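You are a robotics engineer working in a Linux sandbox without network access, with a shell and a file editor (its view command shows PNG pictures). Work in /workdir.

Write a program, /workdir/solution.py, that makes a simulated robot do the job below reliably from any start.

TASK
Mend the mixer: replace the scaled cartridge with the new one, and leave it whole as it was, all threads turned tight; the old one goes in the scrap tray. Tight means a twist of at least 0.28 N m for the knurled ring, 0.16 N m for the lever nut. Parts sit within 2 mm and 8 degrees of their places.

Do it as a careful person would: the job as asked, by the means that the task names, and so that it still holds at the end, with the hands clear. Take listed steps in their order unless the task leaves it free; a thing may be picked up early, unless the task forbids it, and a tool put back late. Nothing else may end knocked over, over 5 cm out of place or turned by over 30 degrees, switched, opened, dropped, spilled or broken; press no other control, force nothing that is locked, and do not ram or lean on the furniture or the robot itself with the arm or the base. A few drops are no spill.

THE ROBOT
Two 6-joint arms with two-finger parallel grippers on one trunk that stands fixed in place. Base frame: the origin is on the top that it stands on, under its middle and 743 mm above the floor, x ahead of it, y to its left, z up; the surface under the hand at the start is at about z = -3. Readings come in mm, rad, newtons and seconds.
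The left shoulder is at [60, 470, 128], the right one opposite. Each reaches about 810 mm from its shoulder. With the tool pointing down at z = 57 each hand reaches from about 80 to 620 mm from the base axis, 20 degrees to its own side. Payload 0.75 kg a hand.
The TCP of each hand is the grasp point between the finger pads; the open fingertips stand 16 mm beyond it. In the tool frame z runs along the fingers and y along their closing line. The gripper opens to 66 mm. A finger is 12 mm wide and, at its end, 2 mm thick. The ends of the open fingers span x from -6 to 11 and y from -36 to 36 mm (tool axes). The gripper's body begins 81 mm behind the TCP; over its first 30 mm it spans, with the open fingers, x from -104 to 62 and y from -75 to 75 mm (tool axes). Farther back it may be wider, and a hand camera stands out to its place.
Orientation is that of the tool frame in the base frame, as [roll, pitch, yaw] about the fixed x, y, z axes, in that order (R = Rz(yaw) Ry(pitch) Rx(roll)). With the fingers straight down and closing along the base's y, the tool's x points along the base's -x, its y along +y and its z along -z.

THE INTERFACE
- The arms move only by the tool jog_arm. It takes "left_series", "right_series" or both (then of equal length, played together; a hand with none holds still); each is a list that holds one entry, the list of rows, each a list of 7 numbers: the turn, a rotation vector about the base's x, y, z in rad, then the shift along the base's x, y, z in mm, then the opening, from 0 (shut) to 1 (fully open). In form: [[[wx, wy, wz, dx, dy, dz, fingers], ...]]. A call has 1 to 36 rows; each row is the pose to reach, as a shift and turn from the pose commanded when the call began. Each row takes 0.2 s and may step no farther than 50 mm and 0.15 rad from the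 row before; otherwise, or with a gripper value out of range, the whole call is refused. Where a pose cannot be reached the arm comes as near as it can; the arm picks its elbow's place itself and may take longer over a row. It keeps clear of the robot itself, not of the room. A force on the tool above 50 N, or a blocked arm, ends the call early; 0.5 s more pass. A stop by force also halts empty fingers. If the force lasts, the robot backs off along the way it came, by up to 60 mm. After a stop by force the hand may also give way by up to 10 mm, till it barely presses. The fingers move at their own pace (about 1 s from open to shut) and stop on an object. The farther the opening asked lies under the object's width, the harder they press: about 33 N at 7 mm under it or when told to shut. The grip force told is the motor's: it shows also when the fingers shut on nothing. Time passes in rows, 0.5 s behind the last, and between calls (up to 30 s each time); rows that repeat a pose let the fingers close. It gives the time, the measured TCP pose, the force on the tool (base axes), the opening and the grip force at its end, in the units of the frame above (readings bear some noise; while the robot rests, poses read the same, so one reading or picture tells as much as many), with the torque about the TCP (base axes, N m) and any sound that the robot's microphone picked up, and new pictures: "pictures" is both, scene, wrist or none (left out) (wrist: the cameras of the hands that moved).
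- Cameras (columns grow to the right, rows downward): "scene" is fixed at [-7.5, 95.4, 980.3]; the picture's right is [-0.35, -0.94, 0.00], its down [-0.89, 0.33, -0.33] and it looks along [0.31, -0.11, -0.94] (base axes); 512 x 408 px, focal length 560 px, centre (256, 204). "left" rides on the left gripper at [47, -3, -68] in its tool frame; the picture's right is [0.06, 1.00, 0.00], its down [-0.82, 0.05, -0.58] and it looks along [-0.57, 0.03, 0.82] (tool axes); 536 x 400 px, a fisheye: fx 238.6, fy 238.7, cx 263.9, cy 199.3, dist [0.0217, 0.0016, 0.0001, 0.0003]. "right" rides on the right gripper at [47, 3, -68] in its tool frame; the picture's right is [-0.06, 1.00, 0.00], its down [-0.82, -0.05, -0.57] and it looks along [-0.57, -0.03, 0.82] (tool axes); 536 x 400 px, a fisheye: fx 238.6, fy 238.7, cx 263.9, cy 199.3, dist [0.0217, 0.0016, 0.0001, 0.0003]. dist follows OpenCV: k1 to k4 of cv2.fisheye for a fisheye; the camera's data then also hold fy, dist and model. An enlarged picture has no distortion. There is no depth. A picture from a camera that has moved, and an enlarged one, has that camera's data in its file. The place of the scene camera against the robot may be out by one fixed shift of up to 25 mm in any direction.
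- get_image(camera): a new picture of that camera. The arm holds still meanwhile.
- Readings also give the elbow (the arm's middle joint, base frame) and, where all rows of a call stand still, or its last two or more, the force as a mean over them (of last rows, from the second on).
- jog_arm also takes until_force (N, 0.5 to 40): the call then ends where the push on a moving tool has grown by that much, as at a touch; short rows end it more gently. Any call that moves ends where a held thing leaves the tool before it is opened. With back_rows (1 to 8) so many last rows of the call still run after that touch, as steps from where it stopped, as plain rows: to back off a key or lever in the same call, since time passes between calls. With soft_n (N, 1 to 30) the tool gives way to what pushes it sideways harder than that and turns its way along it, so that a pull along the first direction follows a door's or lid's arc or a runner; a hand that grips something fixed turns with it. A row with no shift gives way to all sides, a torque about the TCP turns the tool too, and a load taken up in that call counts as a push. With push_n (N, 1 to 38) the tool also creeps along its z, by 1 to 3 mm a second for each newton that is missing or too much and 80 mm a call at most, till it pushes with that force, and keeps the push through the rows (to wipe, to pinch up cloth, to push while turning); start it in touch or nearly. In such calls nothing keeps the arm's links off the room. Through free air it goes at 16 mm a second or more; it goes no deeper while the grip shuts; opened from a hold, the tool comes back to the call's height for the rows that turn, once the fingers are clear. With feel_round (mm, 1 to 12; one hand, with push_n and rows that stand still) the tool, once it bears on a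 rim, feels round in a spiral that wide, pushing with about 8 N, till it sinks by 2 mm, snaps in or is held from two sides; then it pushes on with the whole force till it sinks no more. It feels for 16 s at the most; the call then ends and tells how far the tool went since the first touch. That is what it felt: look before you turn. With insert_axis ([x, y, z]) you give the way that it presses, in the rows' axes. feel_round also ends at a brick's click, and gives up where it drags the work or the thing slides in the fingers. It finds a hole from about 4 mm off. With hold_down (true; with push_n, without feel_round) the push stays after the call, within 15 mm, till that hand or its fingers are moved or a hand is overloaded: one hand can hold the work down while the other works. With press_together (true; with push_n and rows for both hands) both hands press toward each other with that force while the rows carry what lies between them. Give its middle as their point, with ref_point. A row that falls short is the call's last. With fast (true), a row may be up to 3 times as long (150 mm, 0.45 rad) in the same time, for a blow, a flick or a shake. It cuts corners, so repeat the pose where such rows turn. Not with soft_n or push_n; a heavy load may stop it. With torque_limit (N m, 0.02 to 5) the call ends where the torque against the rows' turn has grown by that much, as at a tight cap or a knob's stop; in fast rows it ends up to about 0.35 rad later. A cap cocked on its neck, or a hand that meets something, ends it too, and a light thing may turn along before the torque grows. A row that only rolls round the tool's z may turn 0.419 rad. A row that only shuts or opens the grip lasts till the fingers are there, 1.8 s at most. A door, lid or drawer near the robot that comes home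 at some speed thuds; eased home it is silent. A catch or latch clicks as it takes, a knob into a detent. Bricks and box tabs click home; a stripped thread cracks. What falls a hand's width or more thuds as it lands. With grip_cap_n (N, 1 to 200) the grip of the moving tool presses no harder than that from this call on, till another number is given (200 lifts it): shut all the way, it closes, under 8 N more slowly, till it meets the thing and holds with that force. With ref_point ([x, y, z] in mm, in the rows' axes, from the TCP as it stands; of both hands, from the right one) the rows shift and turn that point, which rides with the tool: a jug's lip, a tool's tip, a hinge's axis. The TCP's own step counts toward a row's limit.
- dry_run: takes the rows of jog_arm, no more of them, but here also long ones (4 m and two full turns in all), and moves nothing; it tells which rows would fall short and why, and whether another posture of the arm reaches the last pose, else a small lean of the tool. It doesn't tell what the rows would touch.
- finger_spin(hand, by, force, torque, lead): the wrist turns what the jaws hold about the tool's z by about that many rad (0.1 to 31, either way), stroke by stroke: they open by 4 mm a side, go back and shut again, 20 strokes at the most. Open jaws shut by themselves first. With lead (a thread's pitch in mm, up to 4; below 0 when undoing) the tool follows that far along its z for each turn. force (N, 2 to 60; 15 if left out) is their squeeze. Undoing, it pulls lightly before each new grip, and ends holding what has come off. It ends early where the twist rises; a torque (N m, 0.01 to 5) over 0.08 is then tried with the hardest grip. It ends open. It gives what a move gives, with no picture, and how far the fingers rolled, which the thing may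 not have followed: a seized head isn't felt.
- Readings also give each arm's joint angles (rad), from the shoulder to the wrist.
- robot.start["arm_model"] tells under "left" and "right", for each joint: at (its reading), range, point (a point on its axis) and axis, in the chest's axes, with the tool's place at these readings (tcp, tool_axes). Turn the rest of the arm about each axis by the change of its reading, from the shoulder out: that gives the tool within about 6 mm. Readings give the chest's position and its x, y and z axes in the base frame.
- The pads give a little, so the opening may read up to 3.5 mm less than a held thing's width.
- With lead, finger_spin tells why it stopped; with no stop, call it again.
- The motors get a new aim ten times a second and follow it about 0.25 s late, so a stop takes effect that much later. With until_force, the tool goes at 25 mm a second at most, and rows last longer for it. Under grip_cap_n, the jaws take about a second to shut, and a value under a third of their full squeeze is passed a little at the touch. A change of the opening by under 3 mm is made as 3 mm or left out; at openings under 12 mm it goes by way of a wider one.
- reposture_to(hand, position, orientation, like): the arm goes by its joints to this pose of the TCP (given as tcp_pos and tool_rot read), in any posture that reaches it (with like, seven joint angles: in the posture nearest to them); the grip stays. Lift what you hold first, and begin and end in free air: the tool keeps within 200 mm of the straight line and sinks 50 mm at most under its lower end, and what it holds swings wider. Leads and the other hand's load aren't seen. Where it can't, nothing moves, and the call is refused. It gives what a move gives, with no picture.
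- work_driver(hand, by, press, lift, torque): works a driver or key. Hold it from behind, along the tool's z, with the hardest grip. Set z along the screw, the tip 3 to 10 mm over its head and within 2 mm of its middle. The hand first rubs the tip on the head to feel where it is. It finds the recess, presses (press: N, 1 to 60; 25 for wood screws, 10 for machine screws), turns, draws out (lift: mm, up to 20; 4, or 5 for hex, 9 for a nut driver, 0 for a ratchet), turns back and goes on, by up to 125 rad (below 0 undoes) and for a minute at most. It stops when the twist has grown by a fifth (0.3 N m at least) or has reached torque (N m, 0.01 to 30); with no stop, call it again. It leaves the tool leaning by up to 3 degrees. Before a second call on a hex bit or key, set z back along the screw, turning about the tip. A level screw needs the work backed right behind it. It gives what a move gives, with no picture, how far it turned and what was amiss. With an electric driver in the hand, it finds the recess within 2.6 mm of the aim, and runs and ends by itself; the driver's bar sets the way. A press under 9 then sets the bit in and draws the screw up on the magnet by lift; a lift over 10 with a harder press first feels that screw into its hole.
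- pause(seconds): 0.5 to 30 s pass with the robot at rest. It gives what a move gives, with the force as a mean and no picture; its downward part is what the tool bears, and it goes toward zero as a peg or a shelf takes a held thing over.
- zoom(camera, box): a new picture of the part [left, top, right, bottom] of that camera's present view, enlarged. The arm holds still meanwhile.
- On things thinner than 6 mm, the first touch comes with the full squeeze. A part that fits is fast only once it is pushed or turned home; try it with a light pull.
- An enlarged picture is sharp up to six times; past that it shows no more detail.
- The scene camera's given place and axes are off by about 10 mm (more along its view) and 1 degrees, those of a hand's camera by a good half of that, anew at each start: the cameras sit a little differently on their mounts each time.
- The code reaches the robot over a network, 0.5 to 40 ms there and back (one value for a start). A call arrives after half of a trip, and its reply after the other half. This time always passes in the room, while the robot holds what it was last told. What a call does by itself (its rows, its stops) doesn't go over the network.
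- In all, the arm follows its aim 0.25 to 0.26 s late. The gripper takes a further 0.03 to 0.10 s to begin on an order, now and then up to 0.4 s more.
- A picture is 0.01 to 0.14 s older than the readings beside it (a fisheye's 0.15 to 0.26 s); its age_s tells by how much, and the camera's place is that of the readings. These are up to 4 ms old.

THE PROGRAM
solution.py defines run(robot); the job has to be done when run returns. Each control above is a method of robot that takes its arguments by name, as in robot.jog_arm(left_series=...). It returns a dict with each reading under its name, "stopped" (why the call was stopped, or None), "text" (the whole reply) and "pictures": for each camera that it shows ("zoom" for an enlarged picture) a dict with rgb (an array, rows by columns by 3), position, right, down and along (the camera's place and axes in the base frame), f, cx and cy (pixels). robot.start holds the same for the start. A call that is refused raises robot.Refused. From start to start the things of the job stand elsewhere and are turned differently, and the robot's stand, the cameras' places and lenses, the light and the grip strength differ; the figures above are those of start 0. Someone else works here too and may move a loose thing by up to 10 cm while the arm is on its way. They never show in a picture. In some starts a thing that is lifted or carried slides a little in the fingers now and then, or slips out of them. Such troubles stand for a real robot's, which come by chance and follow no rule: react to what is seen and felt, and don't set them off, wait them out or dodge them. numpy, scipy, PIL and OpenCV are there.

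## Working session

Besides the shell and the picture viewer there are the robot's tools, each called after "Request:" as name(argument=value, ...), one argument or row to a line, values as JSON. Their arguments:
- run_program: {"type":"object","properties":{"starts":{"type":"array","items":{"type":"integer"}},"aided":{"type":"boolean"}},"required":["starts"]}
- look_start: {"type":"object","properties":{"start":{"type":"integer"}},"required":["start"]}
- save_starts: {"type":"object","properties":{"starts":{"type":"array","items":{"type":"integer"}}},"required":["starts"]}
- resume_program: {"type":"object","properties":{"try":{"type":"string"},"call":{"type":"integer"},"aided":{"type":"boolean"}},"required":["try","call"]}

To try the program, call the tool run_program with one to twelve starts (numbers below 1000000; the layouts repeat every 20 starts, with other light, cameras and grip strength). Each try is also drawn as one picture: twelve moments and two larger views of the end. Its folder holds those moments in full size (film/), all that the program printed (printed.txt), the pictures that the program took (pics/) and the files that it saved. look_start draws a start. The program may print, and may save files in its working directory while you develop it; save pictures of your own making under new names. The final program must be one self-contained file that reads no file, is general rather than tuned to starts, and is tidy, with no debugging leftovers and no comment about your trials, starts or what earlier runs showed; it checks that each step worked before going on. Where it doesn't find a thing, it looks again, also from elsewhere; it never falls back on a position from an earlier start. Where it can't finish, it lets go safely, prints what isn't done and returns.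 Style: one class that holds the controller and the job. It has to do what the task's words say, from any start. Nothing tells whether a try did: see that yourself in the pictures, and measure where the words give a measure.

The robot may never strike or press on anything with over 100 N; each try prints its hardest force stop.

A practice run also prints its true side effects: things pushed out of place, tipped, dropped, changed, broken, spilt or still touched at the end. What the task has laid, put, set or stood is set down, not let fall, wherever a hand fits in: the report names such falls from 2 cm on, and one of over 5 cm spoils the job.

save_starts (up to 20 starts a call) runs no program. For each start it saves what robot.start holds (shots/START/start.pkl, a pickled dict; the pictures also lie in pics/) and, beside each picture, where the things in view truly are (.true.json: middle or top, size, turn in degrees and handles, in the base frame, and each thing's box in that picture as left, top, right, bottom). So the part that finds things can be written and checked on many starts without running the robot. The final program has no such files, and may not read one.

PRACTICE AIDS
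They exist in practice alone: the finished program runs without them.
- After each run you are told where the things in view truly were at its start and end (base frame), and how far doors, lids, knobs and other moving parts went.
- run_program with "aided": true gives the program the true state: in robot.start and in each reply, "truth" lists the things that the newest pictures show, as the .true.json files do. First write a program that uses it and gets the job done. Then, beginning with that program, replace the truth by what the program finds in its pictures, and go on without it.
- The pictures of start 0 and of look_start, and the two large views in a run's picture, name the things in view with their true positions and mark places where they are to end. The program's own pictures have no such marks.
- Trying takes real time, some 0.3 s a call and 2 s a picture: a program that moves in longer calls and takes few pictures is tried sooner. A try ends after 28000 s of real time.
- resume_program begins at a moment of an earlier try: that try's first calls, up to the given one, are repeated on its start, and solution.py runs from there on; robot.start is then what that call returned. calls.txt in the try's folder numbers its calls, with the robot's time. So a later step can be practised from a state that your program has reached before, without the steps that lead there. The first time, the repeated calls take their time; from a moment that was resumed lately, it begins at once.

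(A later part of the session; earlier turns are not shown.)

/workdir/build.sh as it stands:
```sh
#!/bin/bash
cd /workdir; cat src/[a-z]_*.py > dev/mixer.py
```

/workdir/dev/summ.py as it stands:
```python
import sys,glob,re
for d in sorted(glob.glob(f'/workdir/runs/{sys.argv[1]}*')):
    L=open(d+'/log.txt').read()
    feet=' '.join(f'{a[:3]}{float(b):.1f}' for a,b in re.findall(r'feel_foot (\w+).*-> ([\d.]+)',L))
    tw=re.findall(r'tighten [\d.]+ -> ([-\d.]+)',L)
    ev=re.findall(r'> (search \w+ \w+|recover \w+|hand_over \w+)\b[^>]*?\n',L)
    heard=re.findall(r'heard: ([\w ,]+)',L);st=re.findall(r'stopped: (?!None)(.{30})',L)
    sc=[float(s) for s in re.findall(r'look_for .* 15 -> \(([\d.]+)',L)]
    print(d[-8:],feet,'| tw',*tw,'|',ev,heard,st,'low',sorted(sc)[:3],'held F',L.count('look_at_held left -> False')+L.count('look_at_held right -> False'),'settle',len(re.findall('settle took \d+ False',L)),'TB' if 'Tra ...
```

```bash
cd /workdir; python3 dev/summ.py 054 2>/dev/null | cut -c1-330; cp dev/mixer.py dev/mixer_054.py; cat solution.py
```

```text
start624 nut145.1 lev128.1 dom107.0 rin99.8 old68.8 new68.3 rin99.2 dom106.7 lev127.9 nut145.0 | tw 0.54 0.32 | [] ['pop', 'snap'] [] low [0.66, 0.77, 0.81] held F 0 settle 0 
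start625 nut145.1 lev128.1 dom106.7 rin99.5 old68.1 new68.4 rin99.3 dom106.9 lev128.1 nut144.9 | tw 0.55 0.34 | ['recover lever', 'search left lever'] ['pop', 'snap'] ['stopped in row 1 (left hand): '] low [0.74, 0.76, 0.8] held F 0 settle 0 
start626 nut144.9 lev128.2 dom106.8 rin99.3 old68.8 new68.5 rin99.3 dom106.9 lev128.0 nut144.9 | tw 0.53 0.34 | [] ['pop', 'snap'] [] low [0.59, 0.75, 0.76] held F 0 settle 0 
start627 nut144.5 lev127.6 dom106.2 rin98.8 old68.3 new68.5 rin98.9 dom106.5 lev127.6 nut144.6 | tw 0.55 0.32 | ['search left lever'] ['pop', 'snap'] [] low [0.0, 0.73, 0.77] held F 0 settle 0 
start628 nut144.9 lev127.8 dom106.6 rin99.0 old68.1 new68.2 rin99.1 dom106.5 lev128.0 nut144.9 | tw 0.55 0.34 0.32 | ['search left ring'] ['pop', 'snap'] [] low [0.0, 0.49, 0.79] held F 0 settle 0 
start629 nut145.6 lev128.4 dom107.4 rin100.9 old68.7 new68.9 rin99.6 dom107.2 lev128.5 nut145.3 | tw 0.50 0.33 | ['search left ring'] ['pop', 'snap'] [] low [0.0, 0.57, 0.78] held F 2 settle 0 
start630 nut145.2 lev128.4 dom107.0 rin101.0 old68.8 new68.8 rin99.6 dom107.2 lev128.1 nut145.3 | tw 0.58 0.34 | [] ['pop', 'snap'] [] low [0.8, 0.83, 0.83] held F 0 settle 0 
start631 nut145.6 lev127.7 dom106.5 rin100.1 old68.3 new68.2 rin99.1 dom106.3 lev128.0 nut144.8 | tw 0.53 0.32 | [] ['pop', 'snap'] [] low [0.67, 0.8, 0.81] held F 0 settle 0 
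start632 nut144.7 lev126.7 dom105.5 rin99.3 old67.5 new67.4 rin98.1 dom105.4 lev127.0 nut143.4 | tw 0.54 0.33 0.37 | ['search left ring'] ['pop', 'snap'] [] low [0.0, 0.77, 0.8] held F 0 settle 0 
start633 nut144.8 lev128.1 dom106.8 rin100.0 old68.4 new68.6 rin99.0 dom107.0 lev127.9 nut144.8 | tw 0.52 0.29 | [] ['pop', 'snap'] [] low [0.76, 0.79, 0.81] held F 0 settle 0 
start634 nut145.7 lev127.4 dom106.3 rin99.1 old67.9 new68.0 rin99.2 dom106.2 lev127.8 nut144.6 | tw 0.62 0.33 0.33 | [] ['pop', 'snap'] [] low [0.75, 0.82, 0.83] held F 0 settle 0 
start635 nut145.7 lev128.2 dom106.9 rin99.1 old68.3 new68.2 rin99.2 dom106.5 lev127.9 nut144.8 | tw 0.47 0.32 | [] ['pop', 'snap'] [] low [0.76, 0.81, 0.82] held F 0 settle 0 
import sys; sys.path.insert(0,'/workdir/dev')
from drive import *
def run(robot): drive(robot)
```

```bash
cd /workdir && ./build.sh && cp dev/mixer.py solution.py && grep -n "open(\|pickle\|truth\|/workdir" solution.py; python3 -c "import ast;ast.parse(open('solution.py').read());print('ok')"
```

```text
ok
```

Request:
run_program(
  starts=[636,637,638,639,640,641,642,643,644,645,646,647],
)

```text
start 636: the program ran to its end; ended at 1286 s after 952 calls; force stops 0; side effects: none; picture: runs/055_start636/film.png
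truly, at the start (base frame, mm): new cartridge middle [111.0, 152.0, 38.0], turned 35.0 degrees; mixer lever middle [193.0, 66.0, 135.0], turned -78.0 degrees; dome cover middle [225.0, 73.0, 113.0], turned -78.0 degrees; lever nut middle [225.0, 73.0, 148.0], turned 4.0 degrees; scrap tray top [123.0, -163.0, -2.0], turned 96.0 degrees; leaflet middle [443.0, 191.0, 127.0], turned -86.0 degrees
truly, at the end (base frame, mm): new cartridge middle [224.0, 73.0, 108.0], turned 101.0 degrees; mixer lever middle [193.0, 65.0, 135.0], turned -76.0 degrees; dome cover middle [225.0, 73.0, 113.0], turned -89.0 degrees; lever nut middle [225.0, 73.0, 148.0], turned 163.0 degrees; scaled cartridge middle [125.0, -161.0, 42.0], turned -176.0 degrees; scrap tray top [123.0, -163.0, -2.0], turned 96.0 degrees; leaflet middle [443.0, 191.0, 127.0], turned -86.0 degrees
The mixer is whole again, with the new cartridge; the old one is in the scrap tray.

start 637: the program ran to its end; ended at 1378 s after 1025 calls; force stops 0; side effects: none; picture: runs/055_start637/film.png
truly, at the start (base frame, mm): new cartridge middle [147.0, -30.0, 37.0], turned -149.0 degrees; mixer lever middle [283.0, 133.0, 134.0], turned -85.0 degrees; dome cover middle [315.0, 136.0, 112.0], turned -85.0 degrees; lever nut middle [315.0, 136.0, 147.0], turned -85.0 degrees; scrap tray top [432.0, -88.0, -3.0], turned -86.0 degrees; leaflet middle [550.0, 269.0, 126.0], turned -81.0 degrees
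truly, at the end (base frame, mm): new cartridge middle [316.0, 136.0, 107.0], turned -82.0 degrees; mixer lever middle [283.0, 132.0, 134.0], turned -84.0 degrees; knurled ring middle [315.0, 136.0, 103.0], turned 156.0 degrees; dome cover middle [315.0, 136.0, 112.0], turned -173.0 degrees; lever nut middle [315.0, 136.0, 147.0], turned -106.0 degrees; scaled cartridge middle [409.0, -120.0, 41.0], turned -119.0 degrees; scrap tray top [432.0, -88.0, -3.0], turned -86.0 degrees; leaflet middle [550.0, 269.0, 126.0], turned -81.0 degrees
The mixer is whole again, with the new cartridge; the old one is in the scrap tray.

start 638: the program ran to its end; ended at 1361 s after 1017 calls; force stops 0; side effects: none; picture: runs/055_start638/film.png
truly, at the start (base frame, mm): new cartridge middle [120.0, -93.0, 37.0], turned -178.0 degrees; mixer lever middle [216.0, 96.0, 134.0], turned -93.0 degrees; dome cover middle [248.0, 94.0, 112.0], turned -93.0 degrees; lever nut middle [248.0, 94.0, 148.0], turned -93.0 degrees; scrap tray top [283.0, -221.0, -2.0], turned -77.0 degrees; scrap tray middle [283.0, -221.0, 9.0], turned -77.0 degrees; leaflet middle [576.0, 10.0, 126.0], turned -106.0 degrees
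truly, at the end (base frame, mm): new cartridge middle [248.0, 94.0, 107.0], turned 87.0 degrees; mixer lever middle [216.0, 96.0, 134.0], turned -93.0 degrees; knurled ring middle [248.0, 94.0, 103.0], turned 69.0 degrees; dome cover middle [248.0, 94.0, 112.0], turned -92.0 degrees; lever nut middle [248.0, 94.0, 148.0], turned -112.0 degrees; scaled cartridge middle [275.0, -216.0, 41.0], turned -92.0 degrees; scrap tray top [283.0, -221.0, -2.0], turned -77.0 degrees; scrap tray middle [283.0, -221.0, 9.0], turned -77.0 degrees
The mixer is whole again, with the new cartridge; the old one is in the scrap tray.

start 639: the program ran to its end; ended at 1443 s after 1061 calls; force stops 0; side effects: none; picture: runs/055_start639/film.png
truly, at the start (base frame, mm): new cartridge middle [161.0, 93.0, 39.0], turned -85.0 degrees; mixer lever middle [241.0, 110.0, 137.0], turned -102.0 degrees; dome cover middle [273.0, 103.0, 115.0], turned -102.0 degrees; lever nut middle [273.0, 103.0, 150.0], turned -102.0 degrees; scrap tray top [158.0, -83.0, 0.0], turned -150.0 degrees; leaflet middle [578.0, 94.0, 129.0], turned -82.0 degrees
truly, at the end (base frame, mm): new cartridge middle [272.0, 103.0, 109.0], turned -102.0 degrees; mixer lever middle [241.0, 110.0, 137.0], turned -102.0 degrees; knurled ring middle [273.0, 103.0, 106.0], turned -14.0 degrees; dome cover middle [273.0, 103.0, 115.0], turned -50.0 degrees; lever nut middle [273.0, 103.0, 150.0], turned -102.0 degrees; scaled cartridge middle [164.0, -87.0, 43.0], turned -9.0 degrees; scrap tray top [159.0, -83.0, 0.0], turned -150.0 degrees
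The mixer is whole again, with the new cartridge; the old one is in the scrap tray.

start 640: the program ran to its end; ended at 1514 s after 1105 calls; force stops 0; side effects: none; picture: runs/055_start640/film.png
truly, at the start (base frame, mm): new cartridge middle [203.0, -136.0, 41.0], turned -110.0 degrees; mixer lever middle [250.0, 59.0, 138.0], turned -93.0 degrees; dome cover middle [282.0, 57.0, 116.0], turned -93.0 degrees; lever nut middle [282.0, 57.0, 151.0], turned -93.0 degrees; scrap tray top [331.0, -168.0, 1.0], turned -111.0 degrees; scrap tray middle [331.0, -168.0, 12.0], turned -111.0 degrees; leaflet middle [606.0, 2.0, 130.0], turned -98.0 degrees
truly, at the end (base frame, mm): new cartridge middle [283.0, 58.0, 111.0], turned 88.0 degrees; mixer lever middle [250.0, 59.0, 138.0], turned -92.0 degrees; dome cover middle [282.0, 57.0, 116.0], turned -143.0 degrees; lever nut middle [282.0, 57.0, 151.0], turned -114.0 degrees; scaled cartridge middle [330.0, -161.0, 45.0], turned -93.0 degrees; scrap tray top [331.0, -167.0, 1.0], turned -111.0 degrees; scrap tray middle [331.0, -167.0, 12.0], turned -111.0 degrees
The mixer is whole again, with the new cartridge; the old one is in the scrap tray.

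start 641: the program ran to its end; ended at 1332 s after 973 calls; force stops 0; side effects: none; picture: runs/055_start641/film.png
truly, at the start (base frame, mm): new cartridge middle [253.0, 282.0, 42.0], turned -60.0 degrees; mixer lever middle [148.0, 188.0, 137.0], turned -77.0 degrees; dome cover middle [179.0, 195.0, 117.0], turned -77.0 degrees; lever nut middle [179.0, 195.0, 154.0], turned 36.0 degrees; scrap tray top [163.0, -92.0, 2.0], turned 79.0 degrees; leaflet middle [500.0, 350.0, 131.0], turned -87.0 degrees
truly, at the end (base frame, mm): mixer lever middle [148.0, 188.0, 139.0], turned -76.0 degrees; dome cover middle [179.0, 195.0, 117.0], turned 116.0 degrees; lever nut middle [179.0, 195.0, 152.0], turned 121.0 degrees; scaled cartridge middle [163.0, -96.0, 46.0], turned -177.0 degrees; scrap tray top [163.0, -92.0, 2.0], turned 79.0 degrees; leaflet middle [500.0, 350.0, 131.0], turned -87.0 degrees
The mixer is whole again, with the new cartridge; the old one is in the scrap tray.

start 642: the program ran to its end; ended at 1398 s after 1025 calls; force stops 0; side effects: none; picture: runs/055_start642/film.png
truly, at the start (base frame, mm): new cartridge middle [88.0, 28.0, 39.0], turned -6.0 degrees; mixer lever middle [270.0, 88.0, 135.0], turned -105.0 degrees; dome cover middle [302.0, 79.0, 114.0], turned -105.0 degrees; lever nut middle [302.0, 79.0, 151.0], turned -166.0 degrees; scrap tray top [277.0, -187.0, 0.0], turned -95.0 degrees; scrap tray middle [277.0, -187.0, 11.0], turned -95.0 degrees; leaflet middle [555.0, 94.0, 128.0], turned -94.0 degrees
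truly, at the end (base frame, mm): new cartridge middle [301.0, 79.0, 109.0], turned -105.0 degrees; mixer lever middle [269.0, 87.0, 137.0], turned -104.0 degrees; knurled ring middle [302.0, 79.0, 106.0], turned 53.0 degrees; dome cover middle [302.0, 79.0, 114.0], turned -108.0 degrees; lever nut middle [302.0, 79.0, 150.0], turned -98.0 degrees; scaled cartridge middle [269.0, -186.0, 43.0], turned 151.0 degrees; scrap tray top [277.0, -187.0, 0.0], turned -95.0 degrees; scrap tray middle [277.0, -187.0, 11.0], turned -95.0 degrees
The mixer is whole again, with the new cartridge; the old one is in the scrap tray.

start 643: the program ran to its end; ended at 1322 s after 974 calls; force stops 0; side effects: none; picture: runs/055_start643/film.png
truly, at the start (base frame, mm): new cartridge middle [120.0, 39.0, 40.0], turned -60.0 degrees; mixer lever middle [266.0, 109.0, 138.0], turned -103.0 degrees; dome cover middle [298.0, 101.0, 116.0], turned -103.0 degrees; lever nut middle [298.0, 101.0, 151.0], turned -103.0 degrees; scrap tray top [277.0, -203.0, 1.0], turned -127.0 degrees; scrap tray middle [277.0, -203.0, 12.0], turned -127.0 degrees; leaflet middle [541.0, -66.0, 130.0], turned -110.0 degrees
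truly, at the end (base frame, mm): new cartridge middle [298.0, 101.0, 110.0], turned -105.0 degrees; mixer lever middle [266.0, 109.0, 138.0], turned -105.0 degrees; dome cover middle [298.0, 101.0, 116.0], turned -106.0 degrees; lever nut middle [298.0, 101.0, 151.0], turned -122.0 degrees; scaled cartridge middle [274.0, -200.0, 44.0], turned 139.0 degrees; scrap tray top [277.0, -203.0, 1.0], turned -127.0 degrees; scrap tray middle [277.0, -203.0, 12.0], turned -127.0 degrees
The mixer is whole again, with the new cartridge; the old one is in the scrap tray.

start 644: the program ran to its end; ended at 1255 s after 943 calls; force stops 0; side effects: none; picture: runs/055_start644/film.png
truly, at the start (base frame, mm): new cartridge middle [125.0, 55.0, 35.0], turned -140.0 degrees; mixer lever middle [242.0, 136.0, 132.0], turned -98.0 degrees; dome cover middle [274.0, 132.0, 110.0], turned -98.0 degrees; lever nut middle [274.0, 132.0, 146.0], turned -18.0 degrees; scrap tray top [216.0, -124.0, -5.0], turned -97.0 degrees; leaflet middle [575.0, 212.0, 124.0], turned -101.0 degrees
truly, at the end (base frame, mm): new cartridge middle [274.0, 131.0, 105.0], turned -98.0 degrees; mixer lever middle [242.0, 136.0, 132.0], turned -98.0 degrees; knurled ring middle [274.0, 132.0, 101.0], turned 122.0 degrees; dome cover middle [274.0, 132.0, 110.0], turned -103.0 degrees; lever nut middle [274.0, 132.0, 146.0], turned 56.0 degrees; scaled cartridge middle [212.0, -131.0, 39.0], turned 146.0 degrees; scrap tray top [216.0, -124.0, -5.0], turned -97.0 degrees; leaflet middle [575.0, 212.0, 124.0], turned -101.0 degrees
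The mixer is whole again, with the new cartridge; the old one is in the scrap tray.

start 645: the program ran to its end; ended at 1405 s after 1034 calls; force stops 0; side effects: none; picture: runs/055_start645/film.png
truly, at the start (base frame, mm): new cartridge middle [273.0, -53.0, 42.0], turned -56.0 degrees; mixer lever middle [288.0, 76.0, 139.0], turned -85.0 degrees; dome cover middle [321.0, 79.0, 117.0], turned -85.0 degrees; lever nut middle [321.0, 79.0, 153.0], turned 29.0 degrees; scrap tray top [459.0, -159.0, 3.0], turned -158.0 degrees; scrap tray middle [459.0, -159.0, 14.0], turned -158.0 degrees; leaflet middle [547.0, 210.0, 131.0], turned -84.0 degrees
truly, at the end (base frame, mm): new cartridge middle [320.0, 79.0, 112.0], turned -86.0 degrees; mixer lever middle [287.0, 77.0, 139.0], turned -86.0 degrees; knurled ring middle [321.0, 79.0, 108.0], turned 29.0 degrees; dome cover middle [321.0, 79.0, 117.0], turned -174.0 degrees; lever nut middle [321.0, 79.0, 153.0], turned 34.0 degrees; scaled cartridge middle [444.0, -175.0, 46.0], turned -126.0 degrees; scrap tray top [459.0, -159.0, 3.0], turned -158.0 degrees; leaflet middle [547.0, 210.0, 131.0], turned -84.0 degrees
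The mixer is whole again, with the new cartridge; the old one is in the scrap tray.

start 646: the program ran to its end; ended at 1400 s after 1009 calls; force stops 0; side effects: none; picture: runs/055_start646/film.png
truly, at the start (base frame, mm): new cartridge middle [172.0, -131.0, 41.0], turned -110.0 degrees; mixer lever middle [202.0, 122.0, 139.0], turned -83.0 degrees; dome cover middle [235.0, 126.0, 117.0], turned -83.0 degrees; lever nut middle [235.0, 126.0, 152.0], turned -83.0 degrees; scrap tray top [335.0, -112.0, 2.0], turned -92.0 degrees; leaflet middle [552.0, 114.0, 131.0], turned -81.0 degrees; scrap tray middle [335.0, -112.0, 13.0], turned -92.0 degrees
truly, at the end (base frame, mm): new cartridge middle [235.0, 126.0, 111.0], turned 95.0 degrees; mixer lever middle [203.0, 122.0, 139.0], turned -84.0 degrees; knurled ring middle [235.0, 126.0, 108.0], turned -81.0 degrees; dome cover middle [235.0, 126.0, 117.0], turned 71.0 degrees; lever nut middle [235.0, 126.0, 152.0], turned 120.0 degrees; scaled cartridge middle [329.0, -116.0, 45.0], turned -88.0 degrees; scrap tray top [335.0, -112.0, 2.0], turned -92.0 degrees
The mixer is whole again, with the new cartridge; the old one is in the scrap tray.

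start 647: the program ran to its end; ended at 1485 s after 1077 calls; force stops 0; side effects: none; picture: runs/055_start647/film.png
truly, at the start (base frame, mm): new cartridge middle [166.0, -102.0, 42.0], turned -107.0 degrees; mixer lever middle [229.0, 110.0, 140.0], turned -91.0 degrees; dome cover middle [262.0, 109.0, 118.0], turned -91.0 degrees; lever nut middle [262.0, 109.0, 153.0], turned -91.0 degrees; scrap tray top [317.0, -156.0, 3.0], turned -92.0 degrees; scrap tray middle [317.0, -156.0, 14.0], turned -92.0 degrees; leaflet middle [528.0, 208.0, 132.0], turned -89.0 degrees
truly, at the end (base frame, mm): new cartridge middle [262.0, 109.0, 112.0], turned 91.0 degrees; mixer lever middle [229.0, 109.0, 140.0], turned -91.0 degrees; knurled ring middle [262.0, 109.0, 109.0], turned -79.0 degrees; dome cover middle [262.0, 109.0, 118.0], turned 66.0 degrees; lever nut middle [262.0, 109.0, 153.0], turned -98.0 degrees; scaled cartridge middle [312.0, -154.0, 46.0], turned -90.0 degrees; scrap tray top [317.0, -156.0, 3.0], turned -92.0 degrees; leaflet middle [528.0, 208.0, 132.0], turned -89.0 degrees; scrap tray middle [317.0, -156.0, 14.0], turned -92.0 degrees
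The mixer is whole again, with the new cartridge; the old one is in the scrap tray.
```

```bash
cd /workdir && cmp solution.py dev/mixer.py && echo same; wc -l solution.py; ls runs | tail -20; ls runs/055_* | head -40
```

```text
same
1753 solution.py
054_start628
054_start629
054_start630
054_start631
054_start632
054_start633
054_start634
054_start635
055_start636
055_start637
055_start638
055_start639
055_start640
055_start641
055_start642
055_start643
055_start644
055_start645
055_start646
055_start647
runs/055_start636:
calls.txt
film
film.png
pics
printed.txt
solution.py

runs/055_start637:
calls.txt
film
film.png
pics
printed.txt
solution.py

runs/055_start638:
calls.txt
film
film.png
pics
printed.txt
solution.py

runs/055_start639:
calls.txt
film
film.png
pics
printed.txt
solution.py

runs/055_start640:
calls.txt
film
film.png
pics
printed.txt
solution.py
```

```bash
cd /workdir && for d in runs/055_*; do echo "== $d $(wc -l < $d/calls.txt)"; cat $d/printed.txt | head -20; done
```

```text
== runs/055_start636 952
The mixer is whole again, with the new cartridge; the old one is in the scrap tray.
== runs/055_start637 1025
The mixer is whole again, with the new cartridge; the old one is in the scrap tray.
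== runs/055_start638 1017
The mixer is whole again, with the new cartridge; the old one is in the scrap tray.
== runs/055_start639 1061
The mixer is whole again, with the new cartridge; the old one is in the scrap tray.
== runs/055_start640 1105
The mixer is whole again, with the new cartridge; the old one is in the scrap tray.
== runs/055_start641 973
The mixer is whole again, with the new cartridge; the old one is in the scrap tray.
== runs/055_start642 1025
The mixer is whole again, with the new cartridge; the old one is in the scrap tray.
== runs/055_start643 974
The mixer is whole again, with the new cartridge; the old one is in the scrap tray.
== runs/055_start644 943
The mixer is whole again, with the new cartridge; the old one is in the scrap tray.
== runs/055_start645 1034
The mixer is whole again, with the new cartridge; the old one is in the scrap tray.
== runs/055_start646 1009
The mixer is whole again, with the new cartridge; the old one is in the scrap tray.
== runs/055_start647 1077
The mixer is whole again, with the new cartridge; the old one is in the scrap tray.
```

```bash
cd /workdir && head -30 runs/055_start640/calls.txt | cut -c1-220; echo ...; for d in runs/055_*; do echo "== $d $(grep -ciE 'left the|leaves|slip|thud|crack' $d/calls.txt) pics $(ls $d/pics | grep -c png)"; done
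```

```text
1 4.4 s jog_arm
2 5.9 s jog_arm
3 6.9 s pause
4 7.0 s zoom
5 8.3 s jog_arm
6 9.3 s pause
7 9.4 s zoom
8 10.5 s jog_arm
9 12.1 s jog_arm
10 13.2 s pause
11 13.2 s zoom
12 14.5 s jog_arm
13 15.6 s pause
14 15.6 s zoom
15 16.8 s jog_arm
16 18.4 s jog_arm
17 19.4 s pause
18 19.4 s get_image
19 21.7 s jog_arm
20 22.7 s pause
21 22.8 s zoom
22 24.5 s jog_arm
23 25.5 s pause
24 25.6 s zoom
25 30.4 s jog_arm
26 31.4 s pause
27 31.5 s zoom
28 36.1 s jog_arm
29 37.2 s pause
30 37.2 s zoom
...
== runs/055_start636 0 pics 72
== runs/055_start637 0 pics 75
== runs/055_start638 0 pics 79
== runs/055_start639 0 pics 88
== runs/055_start640 0 pics 86
== runs/055_start641 0 pics 74
== runs/055_start642 0 pics 88
== runs/055_start643 0 pics 76
== runs/055_start644 0 pics 74
== runs/055_start645 0 pics 80
== runs/055_start646 0 pics 78
== runs/055_start647 0 pics 90
```

```bash
cd /workdir && sed -n 1,520p solution.py
```

```text
"""Replace the cartridge of a mixer tap and put the tap together again.

Lengths are in mm, angles in rad. A pose is a 4 x 4 matrix.
"""
from functools import partial
from itertools import islice
from operator import itemgetter

import cv2
import numpy as np
from scipy.optimize import least_squares
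from scipy.spatial.transform import Rotation

X, Y, Z = np.eye(3)
DOWN = np.diag([-1.0, 1.0, -1.0])
HANDS = ("left", "right")
OTHER = {"left": "right", "right": "left"}
HOME = np.array([220.0, 0, 300])
MEETING = np.array([230.0, 0, 320])
JOINTS = [0, 1, 3, 4, 5, 6]
COMPLIANCE = np.array([0, 3.85, 3.85, 0, 0, 0]) * 1e-6
OPENING = 66.0
TIP, PAD = 16.0, 4.0
SPARE_GAP = 15.0
STROKE = 4.9
FAR = 520.0
HIGH = 230.0
SURE, CERTAIN = 0.6, 0.72


# ---------------------------------------------------------------- geometry

def turn(w):
    return Rotation.from_rotvec(w).as_matrix()


def rotvec(rot):
    return Rotation.from_matrix(rot).as_rotvec()


def pose(rot=np.eye(3), at=(0, 0, 0)):
    m = np.eye(4)
    m[:3, :3], m[:3, 3] = rot, at
    return m


def inverse(m):
    return pose(m[:3, :3].T, -m[:3, :3].T @ m[:3, 3])


def apply(m, points):
    return np.asarray(points, float) @ m[:3, :3].T + m[:3, 3]


def nudge(m, x):
    """The pose turned by x[:3] (in 0.01 rad) and shifted by x[3:6], in its own axes."""
    return m @ pose(turn(np.asarray(x[:3]) / 100), x[3:6])


def upright(at, yaw=0.0):
    return pose(turn(Z * yaw), at)


def pointing_down(at, yaw=0.0, lean=0.0):
    """A pose of the tool; a lean below 0 tips it towards its camera's side."""
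    return pose(turn(Z * yaw) @ DOWN @ turn(Y * lean), at)


def leans(m):
    return m[2, 2] > -0.98


def unleaned(m):
    return pointing_down(m[:3, 3], heading(m)) if leans(m) else m


def raised(m, height):
    return pose(at=Z * height) @ m


def heading(m):
    """The yaw of a pose; it serves for upright things and for a tool that points down."""
    return np.arctan2(-m[0, 1], m[1, 1])


def bearing(v):
    return np.arctan2(v[1], v[0])


def wrap(angle, period=2 * np.pi):
    return (angle + period / 2) % period - period / 2


def unit(v):
    return v / (np.linalg.norm(v, axis=-1, keepdims=True) + 1e-12)


def orthonormal(columns):
    u, _, vt = np.linalg.svd(np.array(columns, float).T)
    return u @ vt


def forward(arm, q):
    """The tool's pose at these joint angles, and its Jacobian (shift, then turn)."""
    m, axes, points = pose(at=arm["chest"]), [], []
    for axis, point, rot in zip(arm["axes"], arm["points"], turn(arm["axes"] * (q - arm["at"])[:, None])):
        axes.append(m[:3, :3] @ axis)
        points.append(apply(m, point))
        m = m @ pose(rot, point - rot @ point)
    m = m @ arm["tool"]
    return m, np.hstack([np.cross(axes, m[:3, 3] - points), axes]).T


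def difference(goal, now):
    return np.r_[goal[:3, 3] - now[:3, 3], rotvec(goal[:3, :3] @ now[:3, :3].T)]


def close(a, b):
    return abs(difference(a, b) / [4, 4, 4, 0.04, 0.04, 0.04]).max() < 1


def changed(m, by):
    """The pose shifted by by[:3] and turned on the spot by by[3:], in the room's axes."""
    return pose(turn(by[3:]) @ m[:3, :3], m[:3, 3] + by[:3])


def joints_for(arm, goal, q):
    """The joint angles next to q that give this pose, and by how many mm they miss it."""
    weight = np.array([1, 1, 1, 200, 200, 200])
    for _ in range(40):
        now, jac = forward(arm, q)
        miss = difference(goal, now) * weight
        if np.linalg.norm(miss) < 1e-3:
            break
        jac = jac * weight[:, None]
        step = np.linalg.solve(jac.T @ jac + 4 * np.eye(6), jac.T @ miss)
        q = np.clip(q + step * min(1, 0.4 / (abs(step).max() + 1e-12)), *arm["range"].T)
    return q, np.linalg.norm(miss)


# ---------------------------------------------------------------- pictures

def project(pic, points):
    """Pixels of points given in the camera's axes."""
    x, y, z = np.moveaxis(np.asarray(points, float), -1, 0)
    if pic.get("model") == "fisheye":
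        r = np.hypot(x, y) + 1e-9
        angle = np.arctan2(r, z)
        scale = angle * np.polyval([*pic["dist"][::-1], 1], angle ** 2) / r
    else:
        scale = 1 / np.maximum(z, 1e-3)
    return np.stack([pic["f"] * x * scale + pic["cx"], pic.get("fy", pic["f"]) * y * scale + pic["cy"]], -1)


def sight_lines(pic, pixels):
    """Directions, in the camera's axes, that these pixels look along."""
    pixels = np.asarray(pixels, float)
    x = (pixels[..., 0] - pic["cx"]) / pic["f"]
    y = (pixels[..., 1] - pic["cy"]) / pic.get("fy", pic["f"])
    if pic.get("model") != "fisheye":
        return unit(np.stack([x, y, np.ones_like(x)], -1))
    angle = r = np.hypot(x, y) + 1e-9
    for _ in range(6):
        angle = r / np.polyval([*pic["dist"][::-1], 1], angle ** 2)
    return np.stack([x / r * np.sin(angle), y / r * np.sin(angle), np.cos(angle)], -1)


def given_pose(pic):
    return pose(orthonormal([pic["right"], pic["down"], pic["along"]]), pic["position"])


def sample(image, pixels):
    """The image at these pixels; NaN outside of it."""
    pixels = np.asarray(pixels, np.float32)
    flat = pixels.reshape(-1, 2) - 0.5
    padded = np.resize(flat, (-(-len(flat) // 1024), 1024, 2))
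    values = cv2.remap(image, padded, None, cv2.INTER_LINEAR, borderValue=(np.nan,) * 4)
    return values.reshape(-1, *image.shape[2:])[:len(flat)].reshape(pixels.shape[:-1] + image.shape[2:])


def smooth(pic, sigma=0.8):
    return cv2.GaussianBlur(pic["rgb"].astype(np.float32), (0, 0), sigma)


def blueness(rgb):
    return (rgb[..., 2] - rgb[..., 0]) / (rgb[..., 2] + rgb[..., 0] + 12)


def outline(pic, m, points, along, outward):
    """Pixels and outward pixel normals of edge points of a thing at pose m in the camera's axes."""
    pixels = project(pic, apply(m, points))
    tangent = project(pic, apply(m, points + 0.1 * along)) - pixels
    normal = unit(tangent[..., ::-1] * [-1, 1])
    side = ((project(pic, apply(m, points + 0.1 * outward)) - pixels) * normal).sum(-1)
    return pixels, normal * np.where(side < 0, -1, 1)[..., None]


def find_edges(image, pixels, normals, reach):
    """The steepest step on each normal, and its strength: a rise in a plain image, any in colour."""
    steps = np.arange(-reach - 0.5, reach + 0.6, 0.5)
    line = pixels[:, None] + normals[:, None] * steps[:, None]
    side = (normals[:, ::-1] * [-1, 1])[:, None]
    profile = np.mean([sample(image, line + k * side) for k in (-1.5, 0, 1.5)], 0)
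    slope = profile[:, 2:] - profile[:, :-2]
    if slope.ndim == 3:
        slope = np.linalg.norm(slope, axis=2)
    seen = ~np.isnan(slope).any(1)
    slope = np.nan_to_num(slope)
    best = np.clip(slope.argmax(1), 1, slope.shape[1] - 2)
    before, peak, after = (slope[np.arange(len(slope)), best + k] for k in (-1, 0, 1))
    fine = np.clip(0.5 * (before - after) / np.minimum(before - 2 * peak + after, -1e-6), -1, 1)
    return pixels + normals * (steps[best + 1] + 0.5 * fine)[:, None], peak * seen


def circle(radius, height, count=48):
    """Points, tangents and outward directions of a level circle round the z axis."""
    angle = np.arange(count) * 2 * np.pi / count
    outward = np.stack([np.cos(angle), np.sin(angle), 0 * angle], -1)
    return outward * radius + Z * height, np.cross(Z, outward), outward


def grid(span, step):
    """Level shifts within a square."""
    s = np.arange(-span, span + step / 2, step)
    return np.stack([*np.meshgrid(s, s), np.zeros((len(s), len(s)))], -1).reshape(-1, 3)


def in_sight(pic, points):
    """Which points of the room lie well inside the lens's field and are not hidden by the fingers."""
    eye = apply(inverse(pic["tool"]), pic["pose"][:3, 3])
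    rays = apply(inverse(pic["tool"]), points) - eye
    seen = (unit(apply(inverse(pic["pose"]), points))[..., 2] > 0.62) & (unit(rays)[..., 2] > 0.4)
    for above in (0, 3, 6, 10, 15, 21, 28, 36, 45, 55):
        share = (TIP + 1 - above - eye[2]) / np.maximum(rays[..., 2], 1)
        x, y = eye[0] + rays[..., 0] * share, abs(eye[1] + rays[..., 1] * share) - pic["gap"] / 2
        seen &= ~((share < 1) & (x > -4 - 0.4 * above) & (x < 10 + 0.2 * above) & (y > -1.5) & (y < 4 + 0.8 * above))
    return seen


def top_view(pic, points):
    """The picture's colours at points of the room; NaN where they are not seen."""
    image = smooth(pic)
    if pic.get("held"):
        name, m = pic["held"]
        corners = np.vstack([hull(PARTS[name]) * [1.25, 1.25, height] for height in (-0.2, 1.1)])
        pixels = project(pic, apply(inverse(pic["pose"]) @ pic["tool"] @ m, corners))
        cv2.fillConvexPoly(image, cv2.convexHull(pixels.astype(np.int32)), (np.nan,) * 3)
    colours = sample(image, project(pic, apply(inverse(pic["pose"]), points)))
    colours[~in_sight(pic, points)] = np.nan
    return colours


# ---------------------------------------------------------------- the table

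CELL = 4.0
TABLE = np.stack(np.meshgrid(np.arange(-60, 640, CELL), np.arange(-480, 620, CELL), [0.0], indexing="ij"), -1)[:, :, 0]


def is_red(colours):
    return colours[..., 0] > 1.9 * colours[..., 1] + 4


def is_bare(colours):
    """Which cells of a top view have the colour of the table, which fills most of the robot's reach."""
    blue = blueness(colours)
    near = blue[(TABLE[..., 0] < 400) & (abs(TABLE[..., 1]) < 380) & ~np.isnan(blue)]
    return abs(blue - np.percentile(near, 70)) < 0.11 if len(near) else blue > 1


def spot_rectangle(votes, half, height):
    """The pose of the rectangle that best holds the cells voting 1 and shuts out those voting -1, or None."""
    x, y, _ = np.moveaxis(grid(30 * CELL, CELL).reshape(61, 61, 3), -1, 0)
    best = 0.5, None
    for yaw in np.radians(np.arange(-90, 90, 3)):
        c, s = np.cos(yaw), np.sin(yaw)
        beyond = np.maximum(abs(c * x + s * y) - half[0], abs(c * y - s * x) - half[1]).T
        inside, around = beyond < 0, (beyond >= 0) & (beyond < 20)
        score = cv2.filter2D(votes.astype(np.float32), -1, inside / inside.sum() - around / around.sum(),
                             borderType=cv2.BORDER_CONSTANT) / 2
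        if score.max() > best[0]:
            best = score.max(), upright(TABLE.reshape(-1, 3)[score.argmax()] + Z * height, yaw)
    return best[1]


def spot_plate(pic):
    colours = top_view(pic, TABLE + Z * PLATE[2])
    return spot_rectangle(np.where(is_bare(colours) | is_red(colours), -1, 1) * ~np.isnan(colours[..., 0]), PLATE, 0)

# ---------------------------------------------------------------- the fingers and the mixer

FINGER_OUTLINE = np.array([[12.05, 12, -6.9], [7.7, 1.55, 16], [7.7, 0, 16], [-2.42, 0, 16.2], [-15.64, 3.68, -20]])
PLATE = np.array([55.1, 80.1, 8.4])
DISC_RADIUS, DISC_HEIGHT = 7.4, 161.8
HANDLE, HANDLE_WIDTH = np.array([-65.0, 0, 139]), 19.0


def finger_outline(gap):
    """Points, tangents and outward directions of both fingers' silhouettes, in the tool's axes."""
    points, along, outward = [], [], []
    corners = FINGER_OUTLINE + Y * (gap / 2 - 0.07)
    for i, count, out in ((0, 14, X + Y), (2, 8, -Y), (3, 16, -Y)):
        share = np.linspace(0, 1, count + 2)[1:-1, None]
        for mirror in ([1, 1, 1], [1, -1, 1]):
            points.append((corners[i] + (corners[i + 1] - corners[i]) * share) * mirror)
            along.append(np.tile(unit(corners[i + 1] - corners[i]) * mirror, (count, 1)))
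            outward.append(np.tile(out * mirror, (count, 1)))
    return np.vstack(points), np.vstack(along), np.vstack(outward)


def fit_mount(shots, given):
    """The camera's pose on the tool, from (picture, finger gap) pairs, and the share of edges that agree."""
    grays = [np.log(smooth(pic).mean(2) + 10) for pic, _ in shots]
    shifts = np.concatenate([grid(12, 1.0) + Z * z for z in np.arange(-14, 14.1, 1.5)]) @ given[:3, :3].T
    score = 0
    for (pic, gap), gray in zip(shots, grays):
        points, along, outward = (a[::2] for a in finger_outline(gap))
        normals = outline(pic, inverse(given), points, along, outward)[1]
        pixels = project(pic, apply(inverse(given), points - shifts[:, None]))
        soft = cv2.GaussianBlur(gray, (0, 0), 3)
        rise = sample(soft, pixels + 6 * normals) - sample(soft, pixels - 6 * normals)
        score = score + np.clip(np.nan_to_num(rise), -0.7, 0.7).sum(1)
    x = np.r_[0, 0, 0, shifts[score.argmax()] @ given[:3, :3]]
    for reach in (12, 6, 3):
        found = []
        for (pic, gap), gray in zip(shots, grays):
            points, along, outward = finger_outline(gap)
            pixels, normals = outline(pic, inverse(nudge(given, x)), points, along, outward)
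            edges, strength = find_edges(gray, pixels, normals, reach)
            edges = find_edges(np.exp(gray), edges, normals, 2)[0]
            found.append((pic, *(a[strength > 0.04] for a in (points, edges, normals))))

        def misses(x):
            m = inverse(nudge(given, x))
            return np.concatenate([((project(pic, apply(m, p)) - e) * n).sum(1) for pic, p, e, n in found]
                                  + [x[:3] / 3, x[3:] / 30])
        fit = least_squares(misses, x, loss="soft_l1", f_scale=reach / 6)
        x = fit.x
    return nudge(given, x), (abs(fit.fun[:-6]) < 1).sum() / (len(points) * len(shots))


def plate_outline(eye, count=28):
    """Points, tangents and outward directions of the base plate's rim that the mixer does not hide."""
    points, outward = [], []
    for out in (X, -X, Y, -Y):
        half, side = abs(out) @ PLATE, np.cross(Z, out)
        slant = unit(np.array([max(half - 1 - eye @ out, 0), eye[2] - PLATE[2]]))
        length = np.linspace(-1, 1, count)[:, None] * (abs(side) @ PLATE - 4)
        points.append(out * (half - 1 + slant[1]) + Z * (PLATE[2] - 1 + slant[0]) + side * length)
        outward.append(np.tile(out, (count, 1)))
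    points, outward = np.vstack(points), np.vstack(outward)
    x, y, z = np.moveaxis(points + (eye - points) * np.linspace(0, 150 / eye[2], 30)[:, None, None], -1, 0)
    seen = ~((np.hypot(x, y) < 27) | ((x < 0) & (x > -130) & (abs(y) < 16) & (z > 40))).any(0)
    return points[seen], np.cross(Z, outward[seen]), outward[seen]


def plate_edges(pic, m, reach):
    points, along, outward = plate_outline(inverse(m)[:3, 3])
    pixels, normals = outline(pic, m, points, along, outward)
    scale = pic["f"] / np.linalg.norm(m[:3, 3])
    edges, strength = find_edges(blueness(smooth(pic)), pixels, normals, max(2, reach * scale))
    good = (strength > max(0.008, 0.3 * np.percentile(strength, 70))) & in_sight(pic, apply(pic["pose"] @ m, points))
    return points[good], edges[good], normals[good] / scale


def search_plate(pic, m, span):
    """The plate's pose, shifted and turned in its own plane to where its rim shows best."""
    points, _, outward = plate_outline(inverse(m)[:3, 3], 14)
    blue = blueness(smooth(pic, 1.2 * pic["f"] / np.linalg.norm(m[:3, 3])))
    shifts, best = grid(span, 1.5), (-np.inf, m)
    for yaw in np.radians(np.linspace(-1, 1, 7) * span / 4):
        for lift in np.linspace(-1, 1, 3) * span / 3:
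            trial = m @ upright(Z * lift, yaw)
            outer, inner = (sample(blue, project(pic, apply(trial, points + k * outward + shifts[:, None])))
                            for k in (2.5, -2.5))
            score = np.clip(np.nan_to_num(outer - inner), -0.12, 0.12).sum(1)
            if score.max() > best[0]:
                best = score.max(), trial @ pose(at=shifts[score.argmax()])
    return best[1]


def search_circle(pic, m, radius, height, span):
    """The level shift and the scale at which a circle lies best on edges, and how well (0 to 1)."""
    gray = smooth(pic, 1.0).mean(2)
    slope = np.dstack([cv2.Sobel(gray, -1, 1, 0), cv2.Sobel(gray, -1, 0, 1)]) / 8
    shifts, best = grid(span, 0.3), (-1, None, None)
    for scale in (0.92, 0.96, 1, 1.04, 1.08):
        points, along, outward = circle(radius * scale, height, 32)
        normals = outline(pic, m, points, along, outward)[1]
        g = sample(slope, project(pic, apply(m, points + shifts[:, None])))
        score = np.nan_to_num((g * normals).sum(-1) ** 2 / ((g * g).sum(-1) + 4)).mean(1)
        if score.max() > best[0]:
            best = score.max(), shifts[score.argmax()], scale
    return best


def fit_mixer(pic, m, span):
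    """The whole mixer's pose in the camera's axes, from its plate and the disc on its nut, or None."""
    m = search_plate(pic, m, span)
    score, shift, scale = search_circle(pic, m, DISC_RADIUS, DISC_HEIGHT, min(span, 20))
    if score < 0.7:
        return None
    points, along, outward = circle(DISC_RADIUS * scale, DISC_HEIGHT)
    pixels, normals = outline(pic, m, points + shift, along, outward)
    disc = (circle(DISC_RADIUS, DISC_HEIGHT)[0], find_edges(smooth(pic), pixels, normals, 3)[0],
            normals * np.linalg.norm(m[:3, 3]) / pic["f"])
    for reach in (5, 2.5, 1.5):
        points, edges, normals = (np.vstack(a) for a in zip(plate_edges(pic, m, reach), disc))
        fit = least_squares(lambda x: ((project(pic, apply(nudge(m, x), points)) - edges) * normals).sum(1),
                            np.zeros(6), loss="soft_l1" if reach > 3 else "cauchy", f_scale=reach / 6)
        m = nudge(m, fit.x)
    return m if (abs(fit.fun[:-48]) < 0.5).sum() > 40 else None


# ---------------------------------------------------------------- the parts

OLD, NEW = "old cartridge", "new cartridge"


def mirrored(lines, *mirrors):
    lines = np.array(lines, float).reshape(-1, 2, 3)
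    for mirror in mirrors:
        lines = np.concatenate([lines, lines * mirror])
    return lines


# Each part in its own axes, with the origin in the middle of its foot.
#   rims: radius, height, rounding, side (1 outer, -1 hole), face (1 top, -1 underside); below: those seen only from below
#   lines, lines below, marks: straight edges and white points, which tell how it is turned
#   solids: radius, from height, to height, the widest first
#   seat: its foot's height on the mixer; grip: the fingertips' height on it; width: the gap when it is held
#   ledge: a finger gap at which the fingertips land on it, and the height of that face
#   entry: its foot's height where it is clear of the mixer, where it meets it and where it cannot fall off
#   tilts: by how many degrees it may be tipped over when it has fallen
#   thread: pitch, the least turns from start to tight, the twist asked for, the twist aimed at, the last steps
CARTRIDGE = {
    "rims": [(17.5, 30, 0.5, 1, 1), (13, 52.8, 1.5, 1, 1), (17.5, 3.4, 0.5, 1, -1), (13, 30, 0, 1, -1)],
    "below": [(17.3, 0, 0.5, 1, -1)],
    "lines": mirrored([[6.5, 1.15, 52.8], [10.5, 1.15, 52.8], [4.3, 0.5, 72.1], [4.3, 3.5, 72.1],
                       [0.5, 4.3, 72.1], [3.5, 4.3, 72.1]], [1, -1, 1], [-1, 1, 1]),
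    "marks": np.outer([-10, -8.5, -7, 7, 8.5, 10], X) + 52.8 * Z,
    "solids": [(17.5, 0, 30), (12.8, 30, 52), (5.3, 52, 70), (3, 70, 85)],
    "seat": 70.5, "grip": 40.5, "width": 24.9, "ledge": (17, 52.7), "entry": (124, 108, 100), "tilts": (14, 80, 90, 100)}
PARTS = {
    "nut": {
        "rims": [(7.4, 15.1, 0, 1, 1), (11.8, 14.8, 2.5, 1, 1), (11.8, 0.3, 0.5, 1, -1)], "below": [(4.2, 0, 0, -1, -1)],
        "lines": mirrored([]), "solids": [(12, 0, 15)],
        "seat": 146.7, "grip": 4.3, "width": 22.8, "ledge": (13, 15), "entry": (172, 157, 153.2), "tilts": (30, 90, 150, 180),
        "thread": (1.0, 3.7, 0.16, 0.29, 0.1)},
    "lever": {
        "rims": [(3.35, 17, 0.3, -1, 1), (23.6, 13.5, 0.5, 1, 1)], "below": [(23.6, 0, 0.5, 1, -1)],
        "lines": mirrored([[-30, 9.4, 12.3], [-84, 9, 20.8], [-88, 1, 21.4], [-88, 7, 21.4]], [1, -1, 1]),
        "lines below": mirrored([[-30, 9.8, 8.7], [-84, 9.1, 17.2], [-87.4, 1, 17.7], [-87.4, 7, 17.7], [5.1, 0.7, 0],
                                 [5.1, 4, 0], [-5.1, 0.7, 0], [-5.1, 4, 0], [-4.1, 5.1, 0], [4.1, 5.1, 0]], [1, -1, 1]),
        "solids": [(24, 0, 17)],
        "seat": 129.7, "grip": 4.5, "width": 47.4, "ledge": (20, 17), "entry": (172, 157, 135), "tilts": (12, 168, 180)},
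    "dome": {
        "rims": [(12.2, 20.6, 0.5, -1, 1), (23.8, 20.4, 10, 1, 1), (23.7, 0.3, 0.5, 1, -1)],
        "below": [(21.8, 0, 0, -1, -1), (12.6, 18.5, 0, -1, -1)], "lines": mirrored([]), "solids": [(24, 0, 21)],
        "seat": 108.4, "grip": 3.8, "width": 47.0, "ledge": (25, 20.6), "entry": (172, 121, 114), "tilts": (14, 166, 180)},
    "ring": {
        "rims": [(20.25, 18.2, 0.5, 1, 1), (13.4, 18, 0.5, -1, 1), (20, 7.3, 0.5, 1, -1)],
        "below": [(17.6, 0, 0.5, 1, -1), (13.4, 0.7, 0.5, -1, -1)], "lines": mirrored([]), "solids": [(20.3, 7.3, 18), (17.5, 0, 7.3)],
        "seat": 100.6, "grip": 10.8, "width": 40.0, "ledge": (31, 18), "entry": (172, 121, 114), "tilts": (17, 65, 90, 163, 180),
        "thread": (1.5, 2.75, 0.28, 0.46, 0.06)},
    OLD: CARTRIDGE,
    NEW: CARTRIDGE}


def rim_edges(rims, eye):
    edges = []
    for radius, height, rounding, side, face in rims:
        points, along, outward = circle(radius - side * rounding, height - face * rounding, 40 if radius > 5 else 20)
        sideways, upward = ((eye - points) * outward).sum(1) * side, (eye - points)[:, 2] * face
        skyline, crease = (sideways * upward < 0) & ((side > 0) | (upward > 0)), (sideways > 0) & (upward > 0)
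        normal = unit(np.where(skyline, np.abs([upward, sideways]), 1).T)
        points = points + rounding * (normal[:, :1] * outward * side + normal[:, 1:] * Z * face)
        edges.append(np.stack([points, along, outward])[:, skyline | crease & (rounding < 1)])
    return np.concatenate(edges, 1)


def line_edges(lines, spacing=4.0):
    edges = [np.zeros((3, 0, 3))]
    for start, end in lines:
        points = np.linspace(start, end, 3 + int(np.linalg.norm(end - start) / spacing))
        along = np.broadcast_to(unit(end - start), points.shape)
        edges.append(np.stack([points, along, np.cross(Z, along)]))
    return np.concatenate(edges, 1)


def flanks(solids, eye):
    """The lines along which a part's round sides are seen against what lies behind them."""
    sides = [(turn(Z * (bearing(eye) + sign * np.arccos(radius / np.hypot(*eye[:2])))) @ X * radius, low, high)
             for radius, low, high in solids for sign in (-1, 1)]
    return [(side + Z * (low + 2), side + Z * (high - 2)) for side, low, high in sides]


def hull(shape):
    """Points all round a part, in its own axes."""
    return np.vstack([circle(radius, height, 16)[0] for radius, *heights in shape["solids"] for height in heights]
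                     + [line_edges(shape["lines"])[0]])


def centre(name, m):
    """The middle of the widest portion of a part at pose m."""
    return apply(m, Z * np.mean(PARTS[name]["solids"][0][1:]))


def lowest(name, m):
    return apply(m, hull(PARTS[name]))[:, 2].min()


def way_up(m):
    """1 for a part that stands, 0 for one on its side and -1 for one on its head."""
    return int(m[2, 2] > 0.7) - int(m[2, 2] < -0.7)


def alike(name, a, b, limit):
    """Whether two poses of a part are within so many mm, and call for the same grip."""
    return (level_distance(centre(name, a), centre(name, b)) < limit and a[:3, 2] @ b[:3, 2] > 0.9
            and (name != "lever" or abs(wrap(heading(a) - heading(b))) < 0.15))
```

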